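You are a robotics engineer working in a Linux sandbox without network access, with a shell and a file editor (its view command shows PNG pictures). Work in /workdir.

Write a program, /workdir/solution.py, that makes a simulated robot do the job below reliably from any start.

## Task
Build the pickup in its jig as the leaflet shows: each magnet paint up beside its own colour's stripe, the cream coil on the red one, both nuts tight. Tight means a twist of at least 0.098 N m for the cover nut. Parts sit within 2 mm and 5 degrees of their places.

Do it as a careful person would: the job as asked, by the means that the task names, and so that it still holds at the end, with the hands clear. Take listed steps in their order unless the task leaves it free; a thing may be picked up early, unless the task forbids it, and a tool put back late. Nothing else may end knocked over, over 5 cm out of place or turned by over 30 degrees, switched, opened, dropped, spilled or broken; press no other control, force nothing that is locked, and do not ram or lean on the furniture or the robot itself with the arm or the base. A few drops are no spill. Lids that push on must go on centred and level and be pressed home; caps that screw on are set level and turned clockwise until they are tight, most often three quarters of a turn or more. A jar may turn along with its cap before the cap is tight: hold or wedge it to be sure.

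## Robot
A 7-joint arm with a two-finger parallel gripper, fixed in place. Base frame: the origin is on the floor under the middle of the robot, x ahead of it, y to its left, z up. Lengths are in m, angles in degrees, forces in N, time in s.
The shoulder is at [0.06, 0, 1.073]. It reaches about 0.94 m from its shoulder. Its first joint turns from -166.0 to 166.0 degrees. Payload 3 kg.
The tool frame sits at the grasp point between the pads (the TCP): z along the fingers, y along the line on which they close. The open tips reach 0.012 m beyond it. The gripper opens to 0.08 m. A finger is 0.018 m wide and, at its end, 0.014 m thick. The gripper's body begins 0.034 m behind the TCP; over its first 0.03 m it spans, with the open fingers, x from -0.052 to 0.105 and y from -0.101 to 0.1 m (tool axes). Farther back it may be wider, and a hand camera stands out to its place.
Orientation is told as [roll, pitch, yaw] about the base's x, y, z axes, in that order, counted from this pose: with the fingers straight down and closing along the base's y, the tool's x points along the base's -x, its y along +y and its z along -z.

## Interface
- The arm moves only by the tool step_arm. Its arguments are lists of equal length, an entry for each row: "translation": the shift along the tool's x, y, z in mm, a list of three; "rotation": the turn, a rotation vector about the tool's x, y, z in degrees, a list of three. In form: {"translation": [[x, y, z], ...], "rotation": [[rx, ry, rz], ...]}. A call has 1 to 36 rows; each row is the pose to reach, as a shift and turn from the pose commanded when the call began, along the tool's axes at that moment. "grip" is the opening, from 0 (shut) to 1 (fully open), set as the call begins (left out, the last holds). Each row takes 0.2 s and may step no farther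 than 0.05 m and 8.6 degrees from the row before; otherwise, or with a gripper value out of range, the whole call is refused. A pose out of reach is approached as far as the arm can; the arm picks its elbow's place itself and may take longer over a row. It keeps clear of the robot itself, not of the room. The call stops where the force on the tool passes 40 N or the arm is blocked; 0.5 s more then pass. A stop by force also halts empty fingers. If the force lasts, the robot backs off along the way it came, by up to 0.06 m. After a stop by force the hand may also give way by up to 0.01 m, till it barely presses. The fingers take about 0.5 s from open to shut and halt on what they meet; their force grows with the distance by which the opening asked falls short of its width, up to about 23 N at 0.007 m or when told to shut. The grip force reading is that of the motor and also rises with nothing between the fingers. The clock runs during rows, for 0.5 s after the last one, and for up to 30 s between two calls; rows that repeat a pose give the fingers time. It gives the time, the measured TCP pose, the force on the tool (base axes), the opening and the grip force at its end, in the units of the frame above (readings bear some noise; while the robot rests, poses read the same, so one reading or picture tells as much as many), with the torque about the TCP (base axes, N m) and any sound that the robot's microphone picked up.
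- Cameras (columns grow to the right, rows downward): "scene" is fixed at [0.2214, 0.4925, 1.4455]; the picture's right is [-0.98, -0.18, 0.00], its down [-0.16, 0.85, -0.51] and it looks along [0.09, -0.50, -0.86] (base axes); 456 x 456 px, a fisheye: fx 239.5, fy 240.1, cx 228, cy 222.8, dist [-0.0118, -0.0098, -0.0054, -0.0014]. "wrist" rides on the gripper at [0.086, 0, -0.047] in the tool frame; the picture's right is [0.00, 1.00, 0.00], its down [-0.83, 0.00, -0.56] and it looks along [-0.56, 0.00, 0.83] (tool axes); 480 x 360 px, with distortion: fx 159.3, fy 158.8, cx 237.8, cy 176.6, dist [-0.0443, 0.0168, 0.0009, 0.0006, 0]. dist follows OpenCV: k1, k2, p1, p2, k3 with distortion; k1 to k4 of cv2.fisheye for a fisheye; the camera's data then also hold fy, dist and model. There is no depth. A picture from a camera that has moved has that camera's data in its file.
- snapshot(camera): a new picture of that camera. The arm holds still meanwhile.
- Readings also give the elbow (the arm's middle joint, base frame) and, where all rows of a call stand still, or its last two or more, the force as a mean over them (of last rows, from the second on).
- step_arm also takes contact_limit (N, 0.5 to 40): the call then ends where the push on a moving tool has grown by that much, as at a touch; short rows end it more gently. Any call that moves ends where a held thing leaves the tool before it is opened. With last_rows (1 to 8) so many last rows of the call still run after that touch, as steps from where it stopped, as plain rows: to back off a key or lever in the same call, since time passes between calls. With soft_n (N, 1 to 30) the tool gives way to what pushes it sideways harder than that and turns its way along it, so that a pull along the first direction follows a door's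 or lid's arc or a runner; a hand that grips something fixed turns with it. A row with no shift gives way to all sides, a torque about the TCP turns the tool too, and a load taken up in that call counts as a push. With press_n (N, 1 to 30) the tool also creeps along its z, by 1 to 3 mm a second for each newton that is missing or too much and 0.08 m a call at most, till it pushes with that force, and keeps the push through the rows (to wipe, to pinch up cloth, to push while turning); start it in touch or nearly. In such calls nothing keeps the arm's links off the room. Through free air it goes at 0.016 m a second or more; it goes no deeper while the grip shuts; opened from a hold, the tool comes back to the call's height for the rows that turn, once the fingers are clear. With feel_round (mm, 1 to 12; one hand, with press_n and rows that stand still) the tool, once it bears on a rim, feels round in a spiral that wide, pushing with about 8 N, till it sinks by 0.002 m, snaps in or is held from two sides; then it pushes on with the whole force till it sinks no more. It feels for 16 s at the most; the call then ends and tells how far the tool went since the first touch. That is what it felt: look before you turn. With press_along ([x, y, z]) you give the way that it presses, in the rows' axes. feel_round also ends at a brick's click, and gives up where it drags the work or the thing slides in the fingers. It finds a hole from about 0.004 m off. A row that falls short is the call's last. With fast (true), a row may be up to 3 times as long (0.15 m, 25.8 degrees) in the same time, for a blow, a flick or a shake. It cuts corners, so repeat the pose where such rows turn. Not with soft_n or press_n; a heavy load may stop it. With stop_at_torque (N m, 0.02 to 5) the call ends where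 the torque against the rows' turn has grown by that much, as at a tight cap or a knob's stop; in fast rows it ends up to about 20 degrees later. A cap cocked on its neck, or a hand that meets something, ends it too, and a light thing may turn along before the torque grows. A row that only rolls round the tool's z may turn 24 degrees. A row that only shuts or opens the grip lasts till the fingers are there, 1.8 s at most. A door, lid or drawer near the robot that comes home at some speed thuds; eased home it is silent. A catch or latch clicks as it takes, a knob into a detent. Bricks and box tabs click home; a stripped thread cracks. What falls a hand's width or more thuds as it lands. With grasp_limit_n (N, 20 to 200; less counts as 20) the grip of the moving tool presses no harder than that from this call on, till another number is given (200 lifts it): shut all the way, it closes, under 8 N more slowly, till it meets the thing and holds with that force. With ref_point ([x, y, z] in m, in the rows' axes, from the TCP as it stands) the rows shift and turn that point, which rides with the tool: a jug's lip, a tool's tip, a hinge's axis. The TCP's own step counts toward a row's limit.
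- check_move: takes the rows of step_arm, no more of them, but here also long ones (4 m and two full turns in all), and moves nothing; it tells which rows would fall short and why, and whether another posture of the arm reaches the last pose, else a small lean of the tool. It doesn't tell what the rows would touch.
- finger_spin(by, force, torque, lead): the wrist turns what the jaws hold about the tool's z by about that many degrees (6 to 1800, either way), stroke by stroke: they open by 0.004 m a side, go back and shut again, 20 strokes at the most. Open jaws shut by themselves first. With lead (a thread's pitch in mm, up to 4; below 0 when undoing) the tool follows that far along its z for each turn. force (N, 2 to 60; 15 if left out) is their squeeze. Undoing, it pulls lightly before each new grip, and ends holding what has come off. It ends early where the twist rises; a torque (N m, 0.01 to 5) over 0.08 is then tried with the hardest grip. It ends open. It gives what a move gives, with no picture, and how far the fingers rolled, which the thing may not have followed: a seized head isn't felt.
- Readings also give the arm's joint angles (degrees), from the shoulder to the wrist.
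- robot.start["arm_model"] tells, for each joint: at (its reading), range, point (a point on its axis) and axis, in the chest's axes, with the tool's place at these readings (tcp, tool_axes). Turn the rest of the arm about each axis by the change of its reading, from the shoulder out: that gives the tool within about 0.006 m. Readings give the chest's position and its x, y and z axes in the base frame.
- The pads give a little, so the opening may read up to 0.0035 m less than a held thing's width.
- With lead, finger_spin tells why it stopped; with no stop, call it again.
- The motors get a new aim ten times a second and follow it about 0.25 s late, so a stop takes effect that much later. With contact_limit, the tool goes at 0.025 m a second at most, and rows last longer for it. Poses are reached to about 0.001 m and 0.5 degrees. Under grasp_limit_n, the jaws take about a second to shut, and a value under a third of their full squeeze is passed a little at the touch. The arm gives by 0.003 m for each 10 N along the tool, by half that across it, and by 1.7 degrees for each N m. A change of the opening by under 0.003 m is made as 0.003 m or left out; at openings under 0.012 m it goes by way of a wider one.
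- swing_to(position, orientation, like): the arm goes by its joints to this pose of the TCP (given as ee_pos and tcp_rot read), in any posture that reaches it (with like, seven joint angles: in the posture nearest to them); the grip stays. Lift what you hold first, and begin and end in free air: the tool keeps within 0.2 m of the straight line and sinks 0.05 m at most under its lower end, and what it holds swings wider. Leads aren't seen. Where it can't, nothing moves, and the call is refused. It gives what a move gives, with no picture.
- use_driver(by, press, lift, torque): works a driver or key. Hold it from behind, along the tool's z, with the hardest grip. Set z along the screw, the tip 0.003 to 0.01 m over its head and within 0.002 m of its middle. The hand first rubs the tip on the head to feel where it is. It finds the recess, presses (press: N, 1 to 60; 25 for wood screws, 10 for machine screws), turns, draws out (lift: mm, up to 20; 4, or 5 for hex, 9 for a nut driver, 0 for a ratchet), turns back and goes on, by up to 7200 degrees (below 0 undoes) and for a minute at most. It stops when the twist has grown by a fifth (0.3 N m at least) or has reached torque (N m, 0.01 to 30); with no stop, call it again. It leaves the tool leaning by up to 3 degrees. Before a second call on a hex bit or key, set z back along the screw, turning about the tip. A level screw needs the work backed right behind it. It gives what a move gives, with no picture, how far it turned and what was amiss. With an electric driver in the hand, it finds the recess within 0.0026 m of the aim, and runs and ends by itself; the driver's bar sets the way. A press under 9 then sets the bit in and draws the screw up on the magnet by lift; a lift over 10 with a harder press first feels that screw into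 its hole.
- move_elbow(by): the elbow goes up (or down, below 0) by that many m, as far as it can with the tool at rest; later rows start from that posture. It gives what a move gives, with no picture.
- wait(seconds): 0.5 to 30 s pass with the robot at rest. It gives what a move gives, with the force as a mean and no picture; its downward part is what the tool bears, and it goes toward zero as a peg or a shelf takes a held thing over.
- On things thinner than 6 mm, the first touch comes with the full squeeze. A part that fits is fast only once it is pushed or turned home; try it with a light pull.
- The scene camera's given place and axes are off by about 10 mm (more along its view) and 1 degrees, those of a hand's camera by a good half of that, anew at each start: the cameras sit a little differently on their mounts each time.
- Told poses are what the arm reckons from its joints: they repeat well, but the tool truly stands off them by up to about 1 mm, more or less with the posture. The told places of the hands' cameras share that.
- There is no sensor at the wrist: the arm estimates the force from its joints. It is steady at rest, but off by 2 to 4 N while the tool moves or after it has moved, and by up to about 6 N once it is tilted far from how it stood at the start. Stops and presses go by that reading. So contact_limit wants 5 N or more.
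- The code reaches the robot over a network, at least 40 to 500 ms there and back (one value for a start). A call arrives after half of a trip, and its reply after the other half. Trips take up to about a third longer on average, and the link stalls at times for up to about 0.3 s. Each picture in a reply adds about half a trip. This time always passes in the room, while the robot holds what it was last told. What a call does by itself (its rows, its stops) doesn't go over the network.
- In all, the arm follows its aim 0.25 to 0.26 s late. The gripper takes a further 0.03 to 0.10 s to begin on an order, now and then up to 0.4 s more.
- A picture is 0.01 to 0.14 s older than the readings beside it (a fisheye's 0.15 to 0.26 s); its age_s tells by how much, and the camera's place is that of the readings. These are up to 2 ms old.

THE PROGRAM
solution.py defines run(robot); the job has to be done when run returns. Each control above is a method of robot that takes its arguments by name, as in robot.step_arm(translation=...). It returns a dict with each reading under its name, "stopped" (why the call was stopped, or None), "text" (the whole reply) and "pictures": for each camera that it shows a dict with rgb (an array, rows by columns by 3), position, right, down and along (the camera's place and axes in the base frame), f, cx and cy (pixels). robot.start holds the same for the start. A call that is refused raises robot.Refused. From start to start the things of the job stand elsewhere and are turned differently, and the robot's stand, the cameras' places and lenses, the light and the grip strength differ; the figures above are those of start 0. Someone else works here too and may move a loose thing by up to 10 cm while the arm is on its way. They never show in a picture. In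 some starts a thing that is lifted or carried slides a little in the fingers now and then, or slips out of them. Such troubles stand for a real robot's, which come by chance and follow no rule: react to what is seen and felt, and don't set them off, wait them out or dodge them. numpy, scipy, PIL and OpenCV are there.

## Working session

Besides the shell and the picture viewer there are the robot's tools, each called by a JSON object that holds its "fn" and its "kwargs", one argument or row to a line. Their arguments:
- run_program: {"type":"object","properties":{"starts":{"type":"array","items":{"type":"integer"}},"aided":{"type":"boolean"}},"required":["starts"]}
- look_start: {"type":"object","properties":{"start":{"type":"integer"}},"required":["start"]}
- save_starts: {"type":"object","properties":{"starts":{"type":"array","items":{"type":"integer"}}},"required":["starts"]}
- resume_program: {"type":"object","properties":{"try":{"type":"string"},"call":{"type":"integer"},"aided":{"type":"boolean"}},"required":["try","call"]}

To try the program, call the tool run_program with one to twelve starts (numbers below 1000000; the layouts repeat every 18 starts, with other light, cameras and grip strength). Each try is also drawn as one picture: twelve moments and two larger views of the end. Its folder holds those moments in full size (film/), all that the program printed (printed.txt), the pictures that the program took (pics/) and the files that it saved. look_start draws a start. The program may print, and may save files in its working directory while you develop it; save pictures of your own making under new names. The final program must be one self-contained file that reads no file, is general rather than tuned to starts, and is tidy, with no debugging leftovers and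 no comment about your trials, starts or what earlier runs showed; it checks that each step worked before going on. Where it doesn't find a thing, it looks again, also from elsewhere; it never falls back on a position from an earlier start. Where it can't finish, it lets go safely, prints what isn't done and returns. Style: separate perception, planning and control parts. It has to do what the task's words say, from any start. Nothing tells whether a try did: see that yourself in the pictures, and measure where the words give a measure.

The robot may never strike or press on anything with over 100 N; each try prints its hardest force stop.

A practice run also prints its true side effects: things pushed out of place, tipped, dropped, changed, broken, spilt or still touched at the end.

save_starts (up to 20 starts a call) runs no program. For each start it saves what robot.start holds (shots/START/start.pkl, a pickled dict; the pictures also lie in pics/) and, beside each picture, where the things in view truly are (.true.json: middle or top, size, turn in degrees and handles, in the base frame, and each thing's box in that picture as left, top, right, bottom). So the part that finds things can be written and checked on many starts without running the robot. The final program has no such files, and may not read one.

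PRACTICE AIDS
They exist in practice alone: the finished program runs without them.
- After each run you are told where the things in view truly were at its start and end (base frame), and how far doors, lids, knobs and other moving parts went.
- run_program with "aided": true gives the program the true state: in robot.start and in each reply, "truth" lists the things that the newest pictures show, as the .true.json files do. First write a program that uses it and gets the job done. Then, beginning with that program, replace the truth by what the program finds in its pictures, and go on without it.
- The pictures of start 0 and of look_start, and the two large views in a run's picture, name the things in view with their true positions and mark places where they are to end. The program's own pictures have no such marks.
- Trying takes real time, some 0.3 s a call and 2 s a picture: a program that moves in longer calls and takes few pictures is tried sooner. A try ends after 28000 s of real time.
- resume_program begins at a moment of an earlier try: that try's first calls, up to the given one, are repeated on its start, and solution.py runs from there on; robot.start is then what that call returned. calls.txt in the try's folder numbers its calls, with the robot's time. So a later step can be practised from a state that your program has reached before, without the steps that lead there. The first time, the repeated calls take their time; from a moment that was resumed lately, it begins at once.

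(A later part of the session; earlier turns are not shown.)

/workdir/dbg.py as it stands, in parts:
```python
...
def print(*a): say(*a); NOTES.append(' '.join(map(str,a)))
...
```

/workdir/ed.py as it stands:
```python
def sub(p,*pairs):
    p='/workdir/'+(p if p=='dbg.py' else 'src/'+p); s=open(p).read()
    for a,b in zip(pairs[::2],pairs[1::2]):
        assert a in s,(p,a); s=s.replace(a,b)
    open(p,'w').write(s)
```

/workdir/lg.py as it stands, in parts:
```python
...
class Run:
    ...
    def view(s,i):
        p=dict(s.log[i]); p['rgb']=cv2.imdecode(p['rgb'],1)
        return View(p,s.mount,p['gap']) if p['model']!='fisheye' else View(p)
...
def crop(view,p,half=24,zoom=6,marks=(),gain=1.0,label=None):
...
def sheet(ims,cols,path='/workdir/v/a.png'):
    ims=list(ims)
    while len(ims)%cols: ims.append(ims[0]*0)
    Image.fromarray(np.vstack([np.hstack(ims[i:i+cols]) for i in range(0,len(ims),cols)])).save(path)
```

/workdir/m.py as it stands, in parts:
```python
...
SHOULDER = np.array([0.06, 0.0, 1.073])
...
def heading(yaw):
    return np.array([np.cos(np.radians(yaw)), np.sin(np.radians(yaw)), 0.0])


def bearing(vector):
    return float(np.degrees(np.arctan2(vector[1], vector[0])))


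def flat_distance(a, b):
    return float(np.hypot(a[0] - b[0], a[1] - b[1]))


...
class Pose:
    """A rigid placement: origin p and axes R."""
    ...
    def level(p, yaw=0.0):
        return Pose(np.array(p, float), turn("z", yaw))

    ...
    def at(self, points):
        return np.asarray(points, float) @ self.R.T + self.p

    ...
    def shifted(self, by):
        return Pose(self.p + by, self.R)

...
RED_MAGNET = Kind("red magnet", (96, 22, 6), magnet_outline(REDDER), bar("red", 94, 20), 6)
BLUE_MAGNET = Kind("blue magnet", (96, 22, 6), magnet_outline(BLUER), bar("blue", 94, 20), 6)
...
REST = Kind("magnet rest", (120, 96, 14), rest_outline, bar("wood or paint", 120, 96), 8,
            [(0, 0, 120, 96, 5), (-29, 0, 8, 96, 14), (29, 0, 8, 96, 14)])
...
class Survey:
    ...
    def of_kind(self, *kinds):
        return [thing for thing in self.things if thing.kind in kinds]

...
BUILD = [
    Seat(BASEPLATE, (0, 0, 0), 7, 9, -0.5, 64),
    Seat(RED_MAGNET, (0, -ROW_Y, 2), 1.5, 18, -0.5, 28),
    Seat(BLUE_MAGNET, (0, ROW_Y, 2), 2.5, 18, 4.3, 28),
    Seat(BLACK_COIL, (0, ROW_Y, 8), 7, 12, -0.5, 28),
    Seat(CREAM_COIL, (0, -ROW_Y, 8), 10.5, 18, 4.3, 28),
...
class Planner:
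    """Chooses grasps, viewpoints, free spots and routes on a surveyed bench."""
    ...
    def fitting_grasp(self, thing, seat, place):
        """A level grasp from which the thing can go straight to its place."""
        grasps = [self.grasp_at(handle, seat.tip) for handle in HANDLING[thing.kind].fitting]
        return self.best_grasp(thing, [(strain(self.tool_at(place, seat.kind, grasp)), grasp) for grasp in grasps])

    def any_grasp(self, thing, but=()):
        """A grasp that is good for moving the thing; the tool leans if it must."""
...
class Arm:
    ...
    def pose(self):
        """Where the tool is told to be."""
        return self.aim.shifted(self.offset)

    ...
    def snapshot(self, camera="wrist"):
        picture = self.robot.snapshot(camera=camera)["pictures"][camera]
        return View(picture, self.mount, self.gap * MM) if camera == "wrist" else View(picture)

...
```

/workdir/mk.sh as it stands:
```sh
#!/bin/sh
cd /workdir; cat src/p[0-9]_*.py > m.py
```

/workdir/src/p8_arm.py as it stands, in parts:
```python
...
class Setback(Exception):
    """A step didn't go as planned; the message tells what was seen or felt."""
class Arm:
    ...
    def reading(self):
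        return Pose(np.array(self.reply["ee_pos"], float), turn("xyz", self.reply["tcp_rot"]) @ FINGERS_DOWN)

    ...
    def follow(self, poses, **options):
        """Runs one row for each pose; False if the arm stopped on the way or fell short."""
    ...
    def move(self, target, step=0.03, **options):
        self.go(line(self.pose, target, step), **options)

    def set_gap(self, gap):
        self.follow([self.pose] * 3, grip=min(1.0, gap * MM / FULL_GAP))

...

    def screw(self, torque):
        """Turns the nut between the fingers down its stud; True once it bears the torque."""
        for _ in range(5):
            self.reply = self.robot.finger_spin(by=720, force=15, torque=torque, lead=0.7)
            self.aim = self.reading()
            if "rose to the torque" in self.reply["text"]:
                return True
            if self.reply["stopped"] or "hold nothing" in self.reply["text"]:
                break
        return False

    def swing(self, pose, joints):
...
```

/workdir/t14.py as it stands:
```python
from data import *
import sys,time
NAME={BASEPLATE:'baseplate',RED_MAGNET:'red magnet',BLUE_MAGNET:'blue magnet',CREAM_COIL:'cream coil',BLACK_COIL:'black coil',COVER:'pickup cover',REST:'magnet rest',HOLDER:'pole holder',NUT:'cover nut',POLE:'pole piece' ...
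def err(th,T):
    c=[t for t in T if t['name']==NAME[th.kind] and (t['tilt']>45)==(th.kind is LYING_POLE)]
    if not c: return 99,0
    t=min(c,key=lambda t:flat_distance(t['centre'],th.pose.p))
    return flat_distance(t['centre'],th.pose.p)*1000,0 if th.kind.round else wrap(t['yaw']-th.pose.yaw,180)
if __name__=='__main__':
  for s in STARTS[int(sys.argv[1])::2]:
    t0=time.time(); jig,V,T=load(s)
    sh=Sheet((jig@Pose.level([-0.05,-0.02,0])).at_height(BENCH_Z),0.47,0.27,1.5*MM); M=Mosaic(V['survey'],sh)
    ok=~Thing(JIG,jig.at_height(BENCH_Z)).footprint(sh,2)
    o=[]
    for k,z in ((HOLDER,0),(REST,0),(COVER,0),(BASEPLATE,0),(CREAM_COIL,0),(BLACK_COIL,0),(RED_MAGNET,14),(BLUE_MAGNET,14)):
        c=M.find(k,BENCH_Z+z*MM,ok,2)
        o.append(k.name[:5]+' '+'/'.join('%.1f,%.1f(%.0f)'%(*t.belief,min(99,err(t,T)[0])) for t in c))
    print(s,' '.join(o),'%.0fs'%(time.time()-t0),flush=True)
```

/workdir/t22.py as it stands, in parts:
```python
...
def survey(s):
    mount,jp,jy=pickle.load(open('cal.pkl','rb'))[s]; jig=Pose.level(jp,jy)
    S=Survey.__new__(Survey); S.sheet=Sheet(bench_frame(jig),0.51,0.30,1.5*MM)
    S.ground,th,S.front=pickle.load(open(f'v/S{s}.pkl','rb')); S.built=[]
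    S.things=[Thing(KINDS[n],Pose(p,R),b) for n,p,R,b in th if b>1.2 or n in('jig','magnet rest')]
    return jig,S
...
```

{"fn": "resume_program", "kwargs": {
  "try": "020_start1",
  "call": 568,
  "aided": true
}}

```text
start 1: the program ran to its end; ended at 1331 s after 126 calls; force stops 0; side effects: none; picture: runs/023_start1/film.png
truly, at the start (base frame, m): baseplate middle [0.262, 0.376, 0.758], turned -153.0 degrees; red magnet middle [0.202, 0.631, 0.757], turned -42.0 degrees; cream coil middle [0.36, 0.245, 0.747], turned 34.0 degrees; blue magnet middle [0.238, 0.672, 0.757], turned -42.0 degrees; black coil middle [0.523, 0.336, 0.747], turned -173.0 degrees; pole piece middle [0.148, 0.387, 0.75], turned -150.0 degrees; pole piece middle [0.385, 0.626, 0.75], turned -118.0 degrees; pole piece middle [0.292, 0.581, 0.75], turned 114.0 degrees; pole piece middle [0.129, 0.772, 0.75], turned 140.0 degrees; pole piece middle [0.369, 0.567, 0.75], turned -177.0 degrees; pole piece middle [0.107, 0.457, 0.75], turned 2.0 degrees; pole piece middle [0.325, 0.508, 0.762], turned 40.0 degrees; pole piece middle [0.139, 0.626, 0.75], turned 107.0 degrees; pole piece middle [0.384, 0.561, 0.745], turned 139.0 degrees; pickup cover middle [0.458, 0.498, 0.748], turned 129.0 degrees; cover nut middle [0.467, 0.399, 0.745], turned 127.0 degrees
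truly, at the end (base frame, m): baseplate middle [0.352, 0.472, 0.77], turned -45.0 degrees; pole piece middle [0.318, 0.489, 0.77], turned -132.0 degrees; pole piece middle [0.356, 0.45, 0.77], turned -39.0 degrees; pole piece middle [0.374, 0.468, 0.77], turned 118.0 degrees; pole piece middle [0.361, 0.481, 0.77], turned 141.0 degrees; pole piece middle [0.331, 0.475, 0.77], turned 34.0 degrees; pole piece middle [0.343, 0.463, 0.77], turned -101.0 degrees; pole piece middle [0.348, 0.493, 0.77], turned 11.0 degrees; pole piece middle [0.336, 0.506, 0.77], turned 59.0 degrees; pole piece middle [0.387, 0.456, 0.77], turned 61.0 degrees; pole piece middle [0.369, 0.437, 0.77], turned -62.0 degrees; pickup cover middle [0.352, 0.472, 0.769], turned -45.0 degrees; cover nut middle [0.309, 0.515, 0.783], turned 100.0 degrees; cover nut middle [0.677, 0.363, 0.745], turned 78.0 degrees; magnet rest middle [0.22, 0.652, 0.747], turned -42.0 degrees; pole holder middle [0.147, 0.557, 0.748], turned -45.0 degrees
0 1063.5 0.7959 720.0 6 None
[(0.786, 135.0)]
1 1107.1 0.7952 720.0 5 None
[(0.784, 135.0)]
2 1156.7 0.7951 720.0 5 None
[(0.783, 135.0)]
10 -0.04 [-0.06 -0.07 -0.08 -0.08] [-0.08 -0.08 -0.08 -0.07] twist 0.005 [(0.783, 128.0)]
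10 0.0 [-0.05 -0.07 -0.08 -0.07] [-0.1  -0.1  -0.1  -0.11] twist 0.035 [(0.783, 119.0)]
10 0.06 [-0.03 -0.03 -0.03 -0.04] [-0.09 -0.09 -0.08 -0.07] twist 0.050 [(0.783, 109.0)]
10 0.02 [-0.06 -0.07 -0.07 -0.06] [-0.11 -0.1  -0.11 -0.1 ] twist 0.040 [(0.783, 107.0)]
10 -0.01 [-0.05 -0.07 -0.06 -0.06] [-0.05 -0.06 -0.05 -0.05] twist -0.007 [(0.783, 107.0)]
40 0.0 [-0.12 -0.13 -0.15 -0.14] [-0.16 -0.16 -0.16 -0.16] twist 0.025 [(0.783, 102.0)]
40 0.1 [0.06 0.05 0.05 0.04] [0.01 0.01 0.   0.  ] twist 0.045 [(0.783, 101.0)]
40 -0.1 [-0.15 -0.17 -0.15 -0.16] [-0.16 -0.16 -0.16 -0.16] twist 0.003 [(0.783, 101.0)]
40 -0.02 [-0.09 -0.09 -0.1  -0.12] [-0.11 -0.11 -0.1  -0.11] twist 0.007 [(0.783, 100.0)]
```

```bash
cd /workdir && cat > solution.py <<'EOF'
import numpy as np
def show(tag,r):
    print(tag,r['time_s'],r['ee_pos'][2],r.get('fingers rolled'),r.get('strokes'),r['stopped'])
z=[[0,0,0]]
def nut(robot):
    robot.step_arm(translation=z*3,rotation=z*3,grip=0.6)
    r=robot.snapshot(camera='wrist')
    return [(t['centre'][2],t['yaw']) for t in r.get('truth',[]) if t['name'] in('cover nut',) and t['centre'][2]>0.76]
def wrap(a): return (a+180)%360-180
def run(robot):
    for k,by in enumerate((720,720,360)):
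        r=robot.finger_spin(by=by,force=15,torque=0.13,lead=0.7); show(k,r); print(nut(robot))
    home=-46.3
    for k,(lim,step) in enumerate([(0.1,8),(0.1,8),(0.1,8),(0.1,8),(0.1,8),(0.12,8),(0.12,8),(0.15,8),(0.15,8),(0.15,16),(0.18,16),(0.2,16),(0.25,16),(0.3,22)]):
        back=wrap(r['tcp_rot'][2]-(home+96))
        r=robot.step_arm(translation=z*9,rotation=[[0,0,back*i/8] for i in (1,2,3,4,5,6,7,8,8)])
        r=robot.step_arm(translation=z*4,rotation=z*4,grip=0); y0=r['tcp_rot'][2]; n=96//step
        r=robot.step_arm(translation=z*n,rotation=[[0,0,step*i] for i in range(1,n+1)],stop_at_torque=lim)
        print(lim,step,'rolled %.0f'%wrap(y0-r['tcp_rot'][2]),(r['stopped'] or '')[:90],r['ee_pos'][2],nut(robot))
EOF
```

```text
(no output)
```

{"fn": "resume_program", "kwargs": {
  "try": "020_start1",
  "call": 568,
  "aided": true
}}

```text
start 1: the program ran to its end; ended at 1267 s after 79 calls; force stops 0; side effects: none; picture: runs/024_start1/film.png
truly, at the start (base frame, m): baseplate middle [0.262, 0.376, 0.758], turned -153.0 degrees; red magnet middle [0.202, 0.631, 0.757], turned -42.0 degrees; cream coil middle [0.36, 0.245, 0.747], turned 34.0 degrees; blue magnet middle [0.238, 0.672, 0.757], turned -42.0 degrees; black coil middle [0.523, 0.336, 0.747], turned -173.0 degrees; pole piece middle [0.148, 0.387, 0.75], turned -150.0 degrees; pole piece middle [0.385, 0.626, 0.75], turned -118.0 degrees; pole piece middle [0.292, 0.581, 0.75], turned 114.0 degrees; pole piece middle [0.129, 0.772, 0.75], turned 140.0 degrees; pole piece middle [0.369, 0.567, 0.75], turned -177.0 degrees; pole piece middle [0.107, 0.457, 0.75], turned 2.0 degrees; pole piece middle [0.325, 0.508, 0.762], turned 40.0 degrees; pole piece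 middle [0.139, 0.626, 0.75], turned 107.0 degrees; pole piece middle [0.384, 0.561, 0.745], turned 139.0 degrees; pickup cover middle [0.458, 0.498, 0.748], turned 129.0 degrees; cover nut middle [0.467, 0.399, 0.745], turned 127.0 degrees
truly, at the end (base frame, m): baseplate middle [0.352, 0.472, 0.77], turned -45.0 degrees; pole piece middle [0.318, 0.489, 0.77], turned -136.0 degrees; pole piece middle [0.356, 0.451, 0.77], turned -39.0 degrees; pole piece middle [0.374, 0.469, 0.77], turned 118.0 degrees; pole piece middle [0.361, 0.482, 0.77], turned 141.0 degrees; pole piece middle [0.331, 0.476, 0.77], turned 33.0 degrees; pole piece middle [0.344, 0.463, 0.77], turned -102.0 degrees; pole piece middle [0.349, 0.495, 0.77], turned 11.0 degrees; pole piece middle [0.336, 0.507, 0.77], turned 58.0 degrees; pole piece middle [0.387, 0.456, 0.77], turned 60.0 degrees; pole piece middle [0.369, 0.438, 0.77], turned -62.0 degrees; pickup cover middle [0.352, 0.472, 0.769], turned -46.0 degrees; cover nut middle [0.31, 0.516, 0.783], turned 96.0 degrees; cover nut middle [0.677, 0.363, 0.745], turned 78.0 degrees; magnet rest middle [0.22, 0.652, 0.747], turned -42.0 degrees; pole holder middle [0.147, 0.557, 0.748], turned -45.0 degrees
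0 1063.6 0.7951 720.0 6 None
[(0.786, 135.0)]
1 1107.0 0.7942 720.0 5 None
[(0.784, 135.0)]
2 1136.3 0.7934 360.0 3 None
[(0.784, 134.0)]
0.1 8 rolled 96  0.7937 [(0.783, 39.0)]
0.1 8 rolled 24 stopped in row 5: the torque grew by the amount asked; the commanded pose is now the measu 0.7937 [(0.783, 16.0)]
0.1 8 rolled 96  0.7937 [(0.783, -79.0)]
0.1 8 rolled 17 stopped in row 4: the torque grew by the amount asked; the commanded pose is now the measu 0.7936 [(0.783, -97.0)]
0.1 8 rolled 12 stopped in row 3: the torque grew by the amount asked; the commanded pose is now the measu 0.7939 [(0.783, -109.0)]
0.12 8 rolled 96  0.7941 [(0.783, 156.0)]
0.12 8 rolled 48 stopped in row 7: the torque grew by the amount asked; the commanded pose is now the measu 0.794 [(0.783, 121.0)]
0.15 8 rolled 4 stopped in row 2: the torque grew by the amount asked; the commanded pose is now the measu 0.7941 [(0.783, 112.0)]
0.15 8 rolled 15 stopped in row 3: the torque grew by the amount asked; the commanded pose is now the measu 0.7942 [(0.783, 100.0)]
0.15 16 rolled 5 stopped in row 2: the torque grew by the amount asked; the commanded pose is now the measu 0.7948 [(0.783, 101.0)]
0.18 16 rolled 16 stopped in row 3: the torque grew by the amount asked; the commanded pose is now the measu 0.795 [(0.783, 99.0)]
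0.2 16 rolled 96  0.7951 [(0.783, 98.0)]
0.25 16 rolled 96  0.7953 [(0.783, 97.0)]
0.3 22 rolled 88  0.7953 [(0.783, 96.0)]
```

```bash
cd /workdir && for s in 0 7; do echo == $s; grep -v "joints allow a turn.*\]\"\]$" runs/020_start$s/printed.txt | cut -c1-230 | grep -n -B12 -A8 "left the tool" | head -60; grep "left the tool" runs/020_start$s/printed.txt | cut -c1-300; done; grep -h "left the tool" runs/*/printed.txt | cut -c1-200
```

```text
== 0
12-[76|36]  set_down
13-[78|37]     held pole piece [1.8 0.4 2. ] tilt 1 vs 0 
14-[80|38]      held pole piece [ 1.7 -0.4  1.7] tilt 1 vs 0 
15-[80|38]   lower off [1.02 0.04 2.2 ]
16-[83|38] fetch baseplate(0, 0, 0)
17-[83|38]  visit baseplate[ -28. -128.  -12.]b1.82
18-[85|39]      seen baseplate 1 shown 0.89 moved [0.  0.4] -0.1 | true [-1.9 -1.5  0. ] -179.9 tilt 0
19-[85|39]  pick baseplate[ -29. -127.  -12.]b1.82
20-[87|40]       seen baseplate 2 shown 0.86 moved [ 0.  -0.1] -0.1 | true [-1.9 -1.4  0. ] -179.9 tilt 0
21-[90|41]    lower off [-0.59 -0.24  0.06]
22-[92|42]     gap 52.8 grasp [-26.    0.   19.3] tilt 0
23-[93|42] insert baseplate(0, 0, 0)
24:Setback: stopped in row 9: the held thing left the tool; the commanded pose is now the measured one
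25-[94|42] recover
26-[98|42] look_over_bench
27-[139|62] [('cover', 175, 36, -12, 2.01), ('basep', -446, -259, -12, 1.32), ('cream', 156, -173, -12, 1.63), ('black', 210, -109, -12, 1.76), ('red m', -204, 6, 2, 1.91), ('blue ', -205, 60, 2, 1.88), ('magne', -205, 33, -12, 1.0),
28-[139|62] fetch baseplate(0, 0, 0)
29-[139|62]  visit baseplate[-446. -259.  -12.]b1.32
30-[141|63]      seen baseplate 1 shown 0.48 moved [-1.8 -2.2] 0.6 | true [ 499.2 -129.7   12. ] 179.6 tilt 0
31-[141|63]  pick baseplate[-446. -262.  -12.]b1.32
32-[143|64]       seen baseplate 2 shown 0.40 moved [-0.2 -0.5] 0.1 | true [ 499.4 -129.2   12. ] 179.5 tilt 0
[94|42]    ! step_arm stopped in row 9: the held thing left the tool; the commanded pose is  F [-1.2, 1.0, 1.1] gap 0.0 ["joints allow a turn about the tool's z of: [230.0, -160.0]"]
Setback: stopped in row 9: the held thing left the tool; the commanded pose is now the measured one
== 7
51-[134|58]  lower off [-0.19 -0.46  1.25]
52-[137|58] check red magnet[ -0. -13.   2.]b1.00
53-[138|59]    seen red magnet 1 shown 0.94 moved [-0.6  0.4] -0.0 | true [-1.4  0.   0. ] 0.0 tilt 0
54-[140|60]    seen red magnet 2 shown 0.89 moved [-1.   0.5] -0.0 | true [-1. -0.  0.] 0.0 tilt 0
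55-[140|60] fetch blue magnet(0, 12.8, 2)
56-[140|60]  visit blue magnet[-210.   75.    2.]b1.86
57-[142|61]      seen blue magnet 1 shown 0.91 moved [-0.8  0.9] -0.3 | true [-0.7  1.2  0. ] 179.8 tilt 0
58-[142|61]  pick blue magnet[-211.   75.    2.]b1.86
59-[144|62]       seen blue magnet 2 shown 0.90 moved [-0.4  1.1] 0.0 | true [-0.3  0.1  0. ] 179.8 tilt 0
60-[147|63]    lower off [0.42 0.45 0.06]
61-[149|64]     gap 21.499999999999996 grasp [ 0.   0.  14.8] tilt 0
62-[150|64] insert blue magnet(0, 12.8, 2)
63:Setback: stopped in row 11: the held thing left the tool; the commanded pose is now the measured one
64-[151|64] recover
65-[155|64] look_over_bench
66-[196|84] [('cover', 208, 36, -12, 2.06), ('cream', 326, -112, -12, 2.04), ('black', 103, -130, -12, 1.89), ('magne', -221, 51, -12, 1.77), ('nut', 244, 194, -12, 2.02), ('nut', 80, 120, -12, 2.02), ('pole ', -323, -74, -12, 2.46),
67-[196|84] fetch blue magnet(0, 12.8, 2)
68-Setback: no blue magnet is to be seen
69-[196|84] recover
70-[200|84] look_over_bench
71-[241|104] [('cover', 208, 36, -12, 2.06), ('cream', 326, -112, -12, 2.06), ('black', 103, -129, -12, 1.91), ('magne', -221, 51, -12, 1.78), ('nut', 80, 120, -12, 2.05), ('nut', 244, 194, -12, 2.02), ('pole ', -323, -74, -12, 2.46)
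[151|64]    ! step_arm stopped in row 11: the held thing left the tool; the commanded pose is F [0.3, 0.3, -2.6] gap 0.0 ["joints allow a turn about the tool's z of: [220.0, -170.0]"]
Setback: stopped in row 11: the held thing left the tool; the commanded pose is now the measured one
travel stop=stopped in row 7: the held thing left the tool; the commanded pose is now the measured one F=[0.3, -0.2, 1.4] gap=0.0 gf=16.1 snd=[]
[94|42]    ! step_arm stopped in row 9: the held thing left the tool; the commanded pose is  F [-1.2, 1.0, 1.1] gap 0.0 ["joints allow a turn about the tool's z of: [230.0, -160.0]"]
Setback: stopped in row 9: the held thing left the tool; the commanded pose is now the measured one
[151|64]    ! step_arm stopped in row 11: the held thing left the tool; the commanded pose is F [0.3, 0.3, -2.6] gap 0.0 ["joints allow a turn about the tool's z of: [220.0, -170.0]"]
Setback: stopped in row 11: the held thing left the tool; the commanded pose is now the measured one
```

```bash
cd /workdir && cat > t30.py <<'EOF'
from lg import *
r=Run(20,7)
print([t for t in r.log[84]['truth'] if 'blue' in t['name']])
p=r.jig.at([-0.012,0.076,0])
ims=[crop(r.view(i),p,60,3,label=i) for i in (72,73,74,82,83,84)]
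sheet(ims,3)
EOF
python t30.py
```

```text
[{'name': 'blue magnet', 'centre': [0.397, 0.605, 0.75], 'size': [0.096, 0.022, 0.006], 'yaw': -88.0, 'tilt': 169, 'foot_top_z': [0.74, 0.761]}]
```

View /workdir/v/a.png

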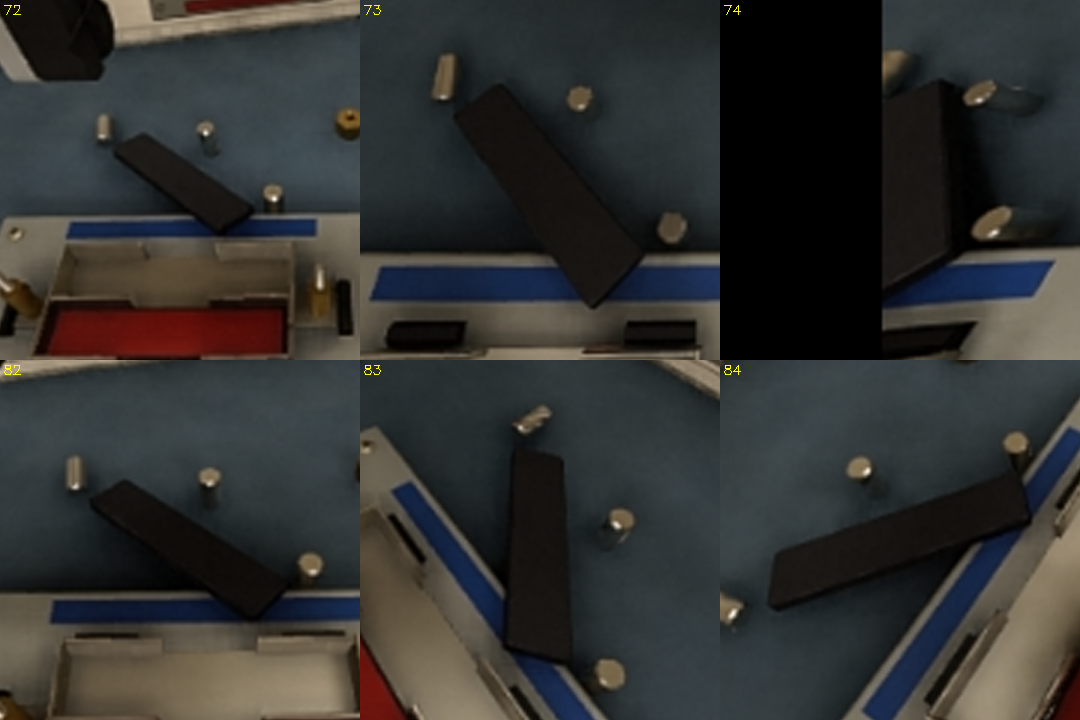

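```bash
cd /workdir && cat > t31.py <<'EOF'
from lg import *
for n,s in((20,7),(20,1),(19,8),(20,4)):
    r=Run(n,s); print(s,len(r.log))
    for i in list(range(12,len(r.log),20 if s==7 else 25))[:14]: print('  ',i,r.log[i]['tag'][-25:],r.log[i]['joints'])
EOF
python t31.py; cat t22.py; ls v/*.pkl
```

```text
7 139
   12 measure_jig [69.6, 21.4, -17.9, 118.6, 9.2, 41.4, 0.1]
   32 look_over_bench [88.6, 33.1, -32.4, 109.3, 24.3, 44.5, 57.6]
   52 check [67.2, 33.7, -1.1, 108.2, 0.3, 38.3, -69.1]
   72 look_over_bench [75.7, 22.3, -19.7, 117.6, 10.9, 41.9, 4.3]
   92 look_over_bench [84.2, 23.7, -28.6, 117.6, 16.6, 42.7, 0.3]
   112 look_over_bench [93.8, 26.5, -38.7, 117.1, 23.6, 44.1, -4.4]
   132 look_over_bench [98.1, 28.4, -43.3, 116.9, 27.5, 45.0, -6.6]
1 360
   12 measure_jig [59.5, 14.4, -11.2, 128.6, 4.5, 37.2, 0.1]
   37 move_aside/set_down [64.0, 43.6, -9.6, 101.2, 10.9, 35.6, -11.6]
   62 check [55.6, 30.6, 6.8, 119.8, -6.8, 29.9, -68.1]
   87 fetch/visit/inspect [61.0, 15.5, 17.2, 149.1, -15.9, 16.6, -27.2]
   112 fetch/pick/take/inspect [73.6, 66.2, 19.3, 58.4, -20.9, 58.3, -41.8]
   137 fetch/pick/take/lower [57.2, 52.3, 6.4, 86.0, -7.8, 42.2, 7.1]
   162 look_over_bench [45.7, 8.1, 7.2, 113.1, -1.3, 58.6, 8.5]
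   187 fetch/pick/take/inspect [65.9, 56.0, 7.0, 77.9, -42.5, 74.1, -39.6]
   212 check [-10.6, 69.8, 72.8, 119.1, -79.4, 65.8, -32.6]
   237 look_over_bench [32.1, 29.0, 3.7, 82.3, -1.8, 68.8, -8.9]
   262 look_over_bench [23.9, -4.6, 3.8, 154.5, 0.8, 30.1, -18.0]
   287 look_over_bench [37.4, 13.5, 15.0, 130.2, -5.6, 36.9, 10.1]
   312 fetch/pick/take [52.0, 28.0, 12.3, 138.5, -22.8, 15.3, 25.1]
   337 look_over_bench [33.8, -7.0, 21.9, 156.8, 5.3, 29.7, 6.1]
8 370
   12 measure_jig [34.4, 25.3, -10.0, 111.5, 5.7, 43.8, -23.7]
   37 insert/settle [22.5, 36.6, 12.5, 114.8, -14.6, 30.1, -89.2]
   62 fetch/pick/take/inspect [33.1, 40.9, -21.7, 109.5, 25.1, 34.5, 46.3]
   87 check [19.8, 33.1, 17.2, 113.4, -16.2, 35.9, -87.4]
   112 check [21.8, 29.5, 12.7, 118.8, -11.8, 32.9, -92.1]
   137 check [20.7, 33.5, 11.4, 111.3, -10.8, 36.5, -96.0]
   162 fetch/pick/take/inspect [34.1, 51.0, -21.6, 89.5, 24.2, 44.3, 42.8]
   187 look_over_bench [22.0, 5.3, 0.4, 141.8, 0.1, 33.0, -22.7]
   212 look_over_bench [11.2, 35.6, 1.3, 93.6, -1.0, 50.7, -32.0]
   237 look_over_bench [9.2, 52.2, 3.0, 43.5, -2.5, 84.3, -33.7]
   262 look_over_bench [16.8, 28.8, 20.9, 112.3, -15.0, 41.5, -58.4]
   287 look_over_bench [42.2, 27.3, 24.7, 111.3, -15.8, 44.7, 31.0]
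   312 look_over_bench [19.6, 0.2, 27.7, 148.8, -0.3, 31.0, 2.5]
   337 look_over_bench [9.1, 56.1, 14.3, 58.9, -13.0, 66.4, -22.5]
4 372
   12 measure_jig [57.6, 26.2, -6.6, 109.7, 4.6, 44.0, 4.3]
   37 move_aside/set_down [58.3, 29.9, -2.2, 126.9, 2.4, 22.9, -36.5]
   62 etch/move_aside/pick/take [67.3, 73.1, 11.8, 50.1, -16.3, 45.9, -78.3]
   87 fetch/pick/take [50.5, 33.7, 14.7, 127.3, -22.3, 21.3, -53.5]
   112 look_over_bench [31.6, 54.0, -6.1, 40.3, 4.9, 85.9, -17.6]
   137 look_over_bench [30.5, 11.3, -12.2, 109.0, 3.1, 59.9, -28.7]
   162 look_over_bench [44.8, -6.6, -8.2, 131.1, -1.0, 55.5, -8.2]
   187 look_over_bench [50.0, 8.0, -13.2, 138.1, 3.4, 33.9, -11.1]
   212 look_over_bench [52.8, 28.0, -15.5, 107.6, 10.0, 45.6, -13.5]
   237 look_over_bench [50.8, 52.7, -17.6, 65.6, 15.5, 63.5, -12.5]
   262 look_over_bench [66.4, 54.0, -20.3, 64.0, 18.0, 64.4, 1.0]
   287 look_over_bench [81.1, 31.5, -28.1, 105.7, 20.1, 47.7, -2.9]
   312 look_over_bench [101.4, 12.4, -42.2, 136.0, 14.7, 35.4, 2.1]
   337 look_over_bench [118.4, 26.0, -41.7, 119.3, 25.2, 43.4, 15.4]
from t14 import *
import m
KINDS={k.name:k for k in vars(m).values() if isinstance(k,Kind)}
def survey(s):
    mount,jp,jy=pickle.load(open('cal.pkl','rb'))[s]; jig=Pose.level(jp,jy)
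    S=Survey.__new__(Survey); S.sheet=Sheet(bench_frame(jig),0.51,0.30,1.5*MM)
    S.ground,th,S.front=pickle.load(open(f'v/S{s}.pkl','rb')); S.built=[]
    S.things=[Thing(KINDS[n],Pose(p,R),b) for n,p,R,b in th if b>1.2 or n in('jig','magnet rest')]
    return jig,S
def desc(g):
    e=Rotation.from_matrix(FINGERS_DOWN@turn('z',-g.yaw)@g.R).as_euler('xyz',degrees=True)
    return f"{(g.at([0,0,TIP])*1000).round(0)} yaw{g.yaw:.0f} roll{e[0]:.0f} pitch{e[1]:.0f}"
if __name__=='__main__':
  for s in list(map(int,sys.argv[1:])) or STARTS:
    jig,S=survey(s); P=Planner(S); t0=time.time(); print('---',s)
    for t in S.loose:
        if t.kind is REST: continue
        seat=next(x for x in BUILD if x.kind is (POLE if t.kind is LYING_POLE else t.kind))
        place=jig@Pose.level(np.array(seat.at)*MM)
        g=P.fitting_grasp(t,seat,place)
        if g: 
            if not P.viewpoint(t,(t.pose@g).yaw): print('no view',t.kind.name)
            continue
        g=P.any_grasp(t); b=None if g else P.blocker(t)
        print(t.kind.name,(jig.local(t.pose.p)*1000).round(),'r=%.3f'%flat_distance(t.pose.p,SHOULDER),desc(g) if g else ('NONE',b and b.kind.name),'scoop' if t.kind is LYING_POLE and P.scoop(t) else '', '' if P.viewpoint(t,90) else 'NOVIEW')
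        if not g and t.kind in MAGNETS:
            g=P.any_grasp(S.of_kind(REST)[0]); print('    rest',g and desc(g))
    print('   %.1fs'%(time.time()-t0))
v/S0.pkl
v/S1.pkl
v/S10.pkl
v/S11.pkl
v/S13.pkl
v/S14.pkl
v/S15.pkl
v/S16.pkl
v/S17.pkl
v/S2.pkl
v/S3.pkl
v/S4.pkl
v/S5.pkl
v/S6.pkl
v/S7.pkl
v/S8.pkl
v/S9.pkl
```

```bash
cd /workdir && sh mk.sh && cat > t32.py <<'EOF'
from t22 import *
for s in STARTS:
    jig,S=survey(s); P=Planner(S)
    blue=S.of_kind(BLUE_MAGNET)[0]; red=S.of_kind(RED_MAGNET)[0]; rest=S.of_kind(REST)[0]
    print(s,'r blue %.3f red %.3f'%(flat_distance(blue.pose.p,SHOULDER),flat_distance(red.pose.p,SHOULDER)),end=' ')
    S.things.remove(red); b0,r0=blue.pose,rest.pose
    for d in (0,0.01,0.02,0.03,0.04,0.05,0.065):
        sh=d*heading(bearing(SHOULDER-r0.p)); blue.pose=b0.shifted(sh); rest.pose=r0.shifted(sh)
        g=P.fitting_grasp(blue,BUILD[2],jig); a=P.any_grasp(blue)
        print(d,'F' if g else 'A' if a else '-',end=' ')
        if g: break
    print()
EOF
python t32.py
```

```text
0 r blue 0.710 red 0.661 0 F 
1 r blue 0.696 red 0.649 0 F 
2 r blue 0.638 red 0.585 0 F 
3 r blue 0.857 red 0.817 0 A 0.01 A 0.02 A 0.03 A 0.04 A 0.05 A 0.065 F 
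4 r blue 0.878 red 0.824 0 - 0.01 - 0.02 - 0.03 - 0.04 A 0.05 A 0.065 A 
5 r blue 0.882 red 0.839 0 - 0.01 - 0.02 A 0.03 A 0.04 A 0.05 A 0.065 A 
6 r blue 0.705 red 0.654 0 F 
7 r blue 0.769 red 0.738 0 F 
8 r blue 0.710 red 0.657 0 F 
9 r blue 0.836 red 0.788 0 A 0.01 A 0.02 A 0.03 A 0.04 A 0.05 F 
10 r blue 0.829 red 0.779 0 A 0.01 A 0.02 A 0.03 A 0.04 F 
11 r blue 0.765 red 0.714 0 F 
13 r blue 0.634 red 0.585 0 F 
14 r blue 0.865 red 0.843 0 A 0.01 A 0.02 A 0.03 A 0.04 A 0.05 A 0.065 A 
15 r blue 0.743 red 0.691 0 F 
16 r blue 0.822 red 0.770 0 A 0.01 A 0.02 A 0.03 F 
17 r blue 0.705 red 0.655 0 F 
```

```bash
cd /workdir && grep -n -A32 "slide magnet" runs/020_start4/printed.txt | sed 's/\["joints allow.*//' | cut -c1-200 | grep -v "^.*! step_arm  F.*gap 0.08 $" | head -70
```

```text
183:[176|73]    slide magnet rest[-224.  112.  -12.]b1.00
184-[176|73]     visit magnet rest[-224.  112.  -12.]b1.00
185-[177|73]        ! step_arm  F [0.2, -0.2, 0.7] gap 0.0799 
186-[178|74]         seen magnet rest 1 shown 0.88 moved [0.3 1. ] -0.1 | true [1.6 0.  0. ] -0.8 tilt 0
187-[179|74]        ! step_arm  F [1.2, -0.8, 0.8] gap 0.0799 
188-[180|75]         seen magnet rest 2 shown 0.75 moved [-0.1 -0.1] 0.0 | true [1.7 0.2 0. ] -0.8 tilt 0
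189-[181|75]        ! step_arm  F [0.3, -1.2, 1.2] gap 0.0194 
190-[182|75]         ! step_arm  F [-0.1, -1.5, 0.4] gap 0.0194 
191-[183|76]      lower off [ 0.1   0.19 -0.45]
192-[184|76]        ! step_arm  F [0.1, -1.1, 0.5] gap 0.0072 
193-[185|77]       gap 7.199999999999999 grasp [ 29.  -47.3  20.2] tilt 6
194-[186|77]       ! step_arm  F [1.4, -0.5, -0.7] gap 0.0072 
195-[187|77]       ! step_arm  F [0.8, -1.7, 0.7] gap 0.0202 
196-[188|77]        ! step_arm  F [0.7, -0.7, -0.4] gap 0.0202 
197-[189|77]        ! step_arm  F [0.7, -0.7, -0.4] gap 0.0799 
198-[189|77]  visit blue magnet[-186.   93.    2.]b1.89
199-[190|77]     ! step_arm  F [0.6, -1.8, -1.6] gap 0.0799 
200-[191|78]      seen blue magnet 1 shown 0.88 moved [-1.4  1.6] 0.5 | true [0.7 0.2 0. ] -0.4 tilt 0
201-[191|78]  move_aside blue magnet[-189.   93.    2.]b1.89
202-[191|78]   pick blue magnet[-189.   93.    2.]b1.89
203-[192|78]       ! step_arm  F [-0.8, -1.0, -0.2] gap 0.0799 
204-[193|79]        seen blue magnet 2 shown 0.67 moved [-0.8 -0.1] -0.6 | true [1.5 0.3 0. ] 0.2 tilt 0
205-[194|79]       ! step_arm  F [0.1, -1.5, 0.0] gap 0.0306 
206-[195|79]        ! step_arm  F [0.3, -1.0, 1.1] gap 0.0306 
207-[196|80]     lower off [-0.17 -0.16  0.04]
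208-[197|80]       ! step_arm  F [-0.5, -1.4, 1.2] gap 0.0216 
209-[198|81]      gap 21.6 grasp [ 0.  -2.6 13.8] tilt 12
210-[199|81]      ! step_arm  F [0.0, -0.7, -0.8] gap 0.0216 
211-[199|81]   set_down
212-[200|81]      ! step_arm  F [0.6, -0.7, -0.2] gap 0.0216 
213-[201|82]      held blue magnet [ 0.5 -0.6  0.1] tilt 12 vs 0 yaw -0
214-[202|82]       ! step_arm stopped in row 7: the force on the tool changed by as much as was aske F [-0.5, -0.6, 0.4] gap 0.0216 
215-[203|83]       held blue magnet [ 0.7 -1.4 -0.1] tilt 12 vs 0 yaw -0
--
245:[226|91] slide magnet rest[-176.   68.  -12.]b1.00
246-[226|91]  visit magnet rest[-176.   68.  -12.]b1.00
247-[227|91]     ! step_arm  F [-0.3, -0.9, 0.0] gap 0.0799 
248-[228|92]      seen magnet rest 1 shown 0.93 moved [-2.4  0.8] 0.9 | true [1.7 0.1 0. ] -0.7 tilt 0
249-[229|92]     ! step_arm  F [1.2, 0.0, 0.6] gap 0.0799 
250-[230|93]      seen magnet rest 2 shown 0.90 moved [-0.   0.1] 0.0 | true [ 1.7 -0.   0. ] -0.7 tilt 0
251-[231|93]     ! step_arm  F [1.1, 0.1, 0.8] gap 0.0194 
252-[232|93]      ! step_arm  F [-0.2, -0.4, -0.8] gap 0.0194 
253-[233|94]   lower off [-0.41 -0.04  0.43]
254-[234|94]     ! step_arm  F [-0.5, -0.2, -0.5] gap 0.0068 
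255-[235|95]    gap 6.8 grasp [-29.  -30.   20.3] tilt 0
256-[236|95]    ! step_arm stopped in row 10: the force on the tool changed by as much as was ask F [0.1, -0.7, 2.5] gap 0.0068 
257-Setback: stopped in row 10: the force on the tool changed by as much as was asked; the commanded pose now lies on the row's line, as far along as the tool got
258-[236|95] recover
259-[237|95]    ! step_arm  F [0.1, 0.1, 2.1] gap 0.0068 
260-[238|95]    ! step_arm  F [0.2, -0.1, -1.6] gap 0.0068 
261-[238|95]  set_down
262-[239|95]     ! step_arm  F [0.1, -0.8, 0.0] gap 0.0068 
263-[240|96]     held magnet rest [-1.5 -3.4 -0.1] tilt 0 vs 0 yaw 1
264-[241|96]      ! step_arm  F [0.6, -1.1, 0.5] gap 0.0068 
265-[242|97]      held magnet rest [-2.  -3.1 -0.1] tilt 0 vs 0 yaw 1
266-[242|97]   lower off [ 0.73 -0.16  0.28]
267-[243|97]     ! step_arm  F [-0.1, -0.5, -0.7] gap 0.0202 
268-[244|97]      ! step_arm  F [0.4, -0.6, -0.8] gap 0.0202 
269-[245|97]      ! step_arm  F [-0.3, -0.7, -0.1] gap 0.0799 
270-[245|97] look_over_bench
271-[246|97]    ! step_arm  F [0.9, -1.1, -0.1] gap 0.0799 
272-[247|97]    ! step_arm  F [1.6, -0.3, -0.3] gap 0.0799 
273-[249|98]    ! step_arm  F [0.1, -0.9, 0.0] gap 0.0799 
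274-[251|99]    ! step_arm  F [1.5, -0.6, 0.3] gap 0.0799 
275-[253|100]    ! step_arm  F [0.4, -1.4, -1.1] gap 0.0799 
276-[255|101]    ! step_arm  F [1.1, -1.0, -0.2] gap 0.0799 
277-[257|102]    ! step_arm  F [0.5, 0.6, -0.7] gap 0.0799 
--
293:[286|117] slide magnet rest[ -13. -149.  -12.]b1.66
294-[286|117]  visit magnet rest[ -13. -149.  -12.]b1.66
```

```bash
cd /workdir && cp -r src src_v1 && python - <<'EOF'
from ed import sub
sub('p8_arm.py', '''    def screw(self, torque):
        """Turns the nut between the fingers down its stud; True once it bears the torque."""
        for _ in range(5):
            self.reply = self.robot.finger_spin(by=720, force=15, torque=torque, lead=0.7)
            self.aim = self.reading()
            if "rose to the torque" in self.reply["text"]:
                return True
            if self.reply["stopped"] or "hold nothing" in self.reply["text"]:
                break
        return False
''','''    def spin_down(self, turns, pitch, torque):
        """Runs the nut between the fingers down its stud, by so many turns or till its twist has risen twice running."""
        rolled = rises = 0
        while rolled < 360 * turns and rises < 2:
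            self.reply = self.robot.finger_spin(by=720, force=15, torque=torque, lead=pitch)
            self.aim = self.reading()
            if "hold nothing" in self.reply["text"]:
                raise Setback("there is no nut between the fingers")
            rolled += self.reply["fingers rolled"]
            rises = rises + 1 if self.reply["fingers rolled"] < 700 else 0

    def wring(self, start, opening, **options):
        """One clockwise stroke with the hardest grip, from the pose `start`; True if it ends early on the torque."""
        self.move(start)
        self.set_gap(0)
        stopped = not self.follow([start @ Pose.level([0, 0, 0], angle) for angle in range(12, 97, 12)], **options)
        self.set_gap(opening)
        return stopped and "torque" in (self.reply["stopped"] or "torque")
''')
EOF
grep -n "torque" src/p8_arm.py
```

```text
81:    def spin_down(self, turns, pitch, torque):
85:            self.reply = self.robot.finger_spin(by=720, force=15, torque=torque, lead=pitch)
93:        """One clockwise stroke with the hardest grip, from the pose `start`; True if it ends early on the torque."""
98:        return stopped and "torque" in (self.reply["stopped"] or "torque")
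```

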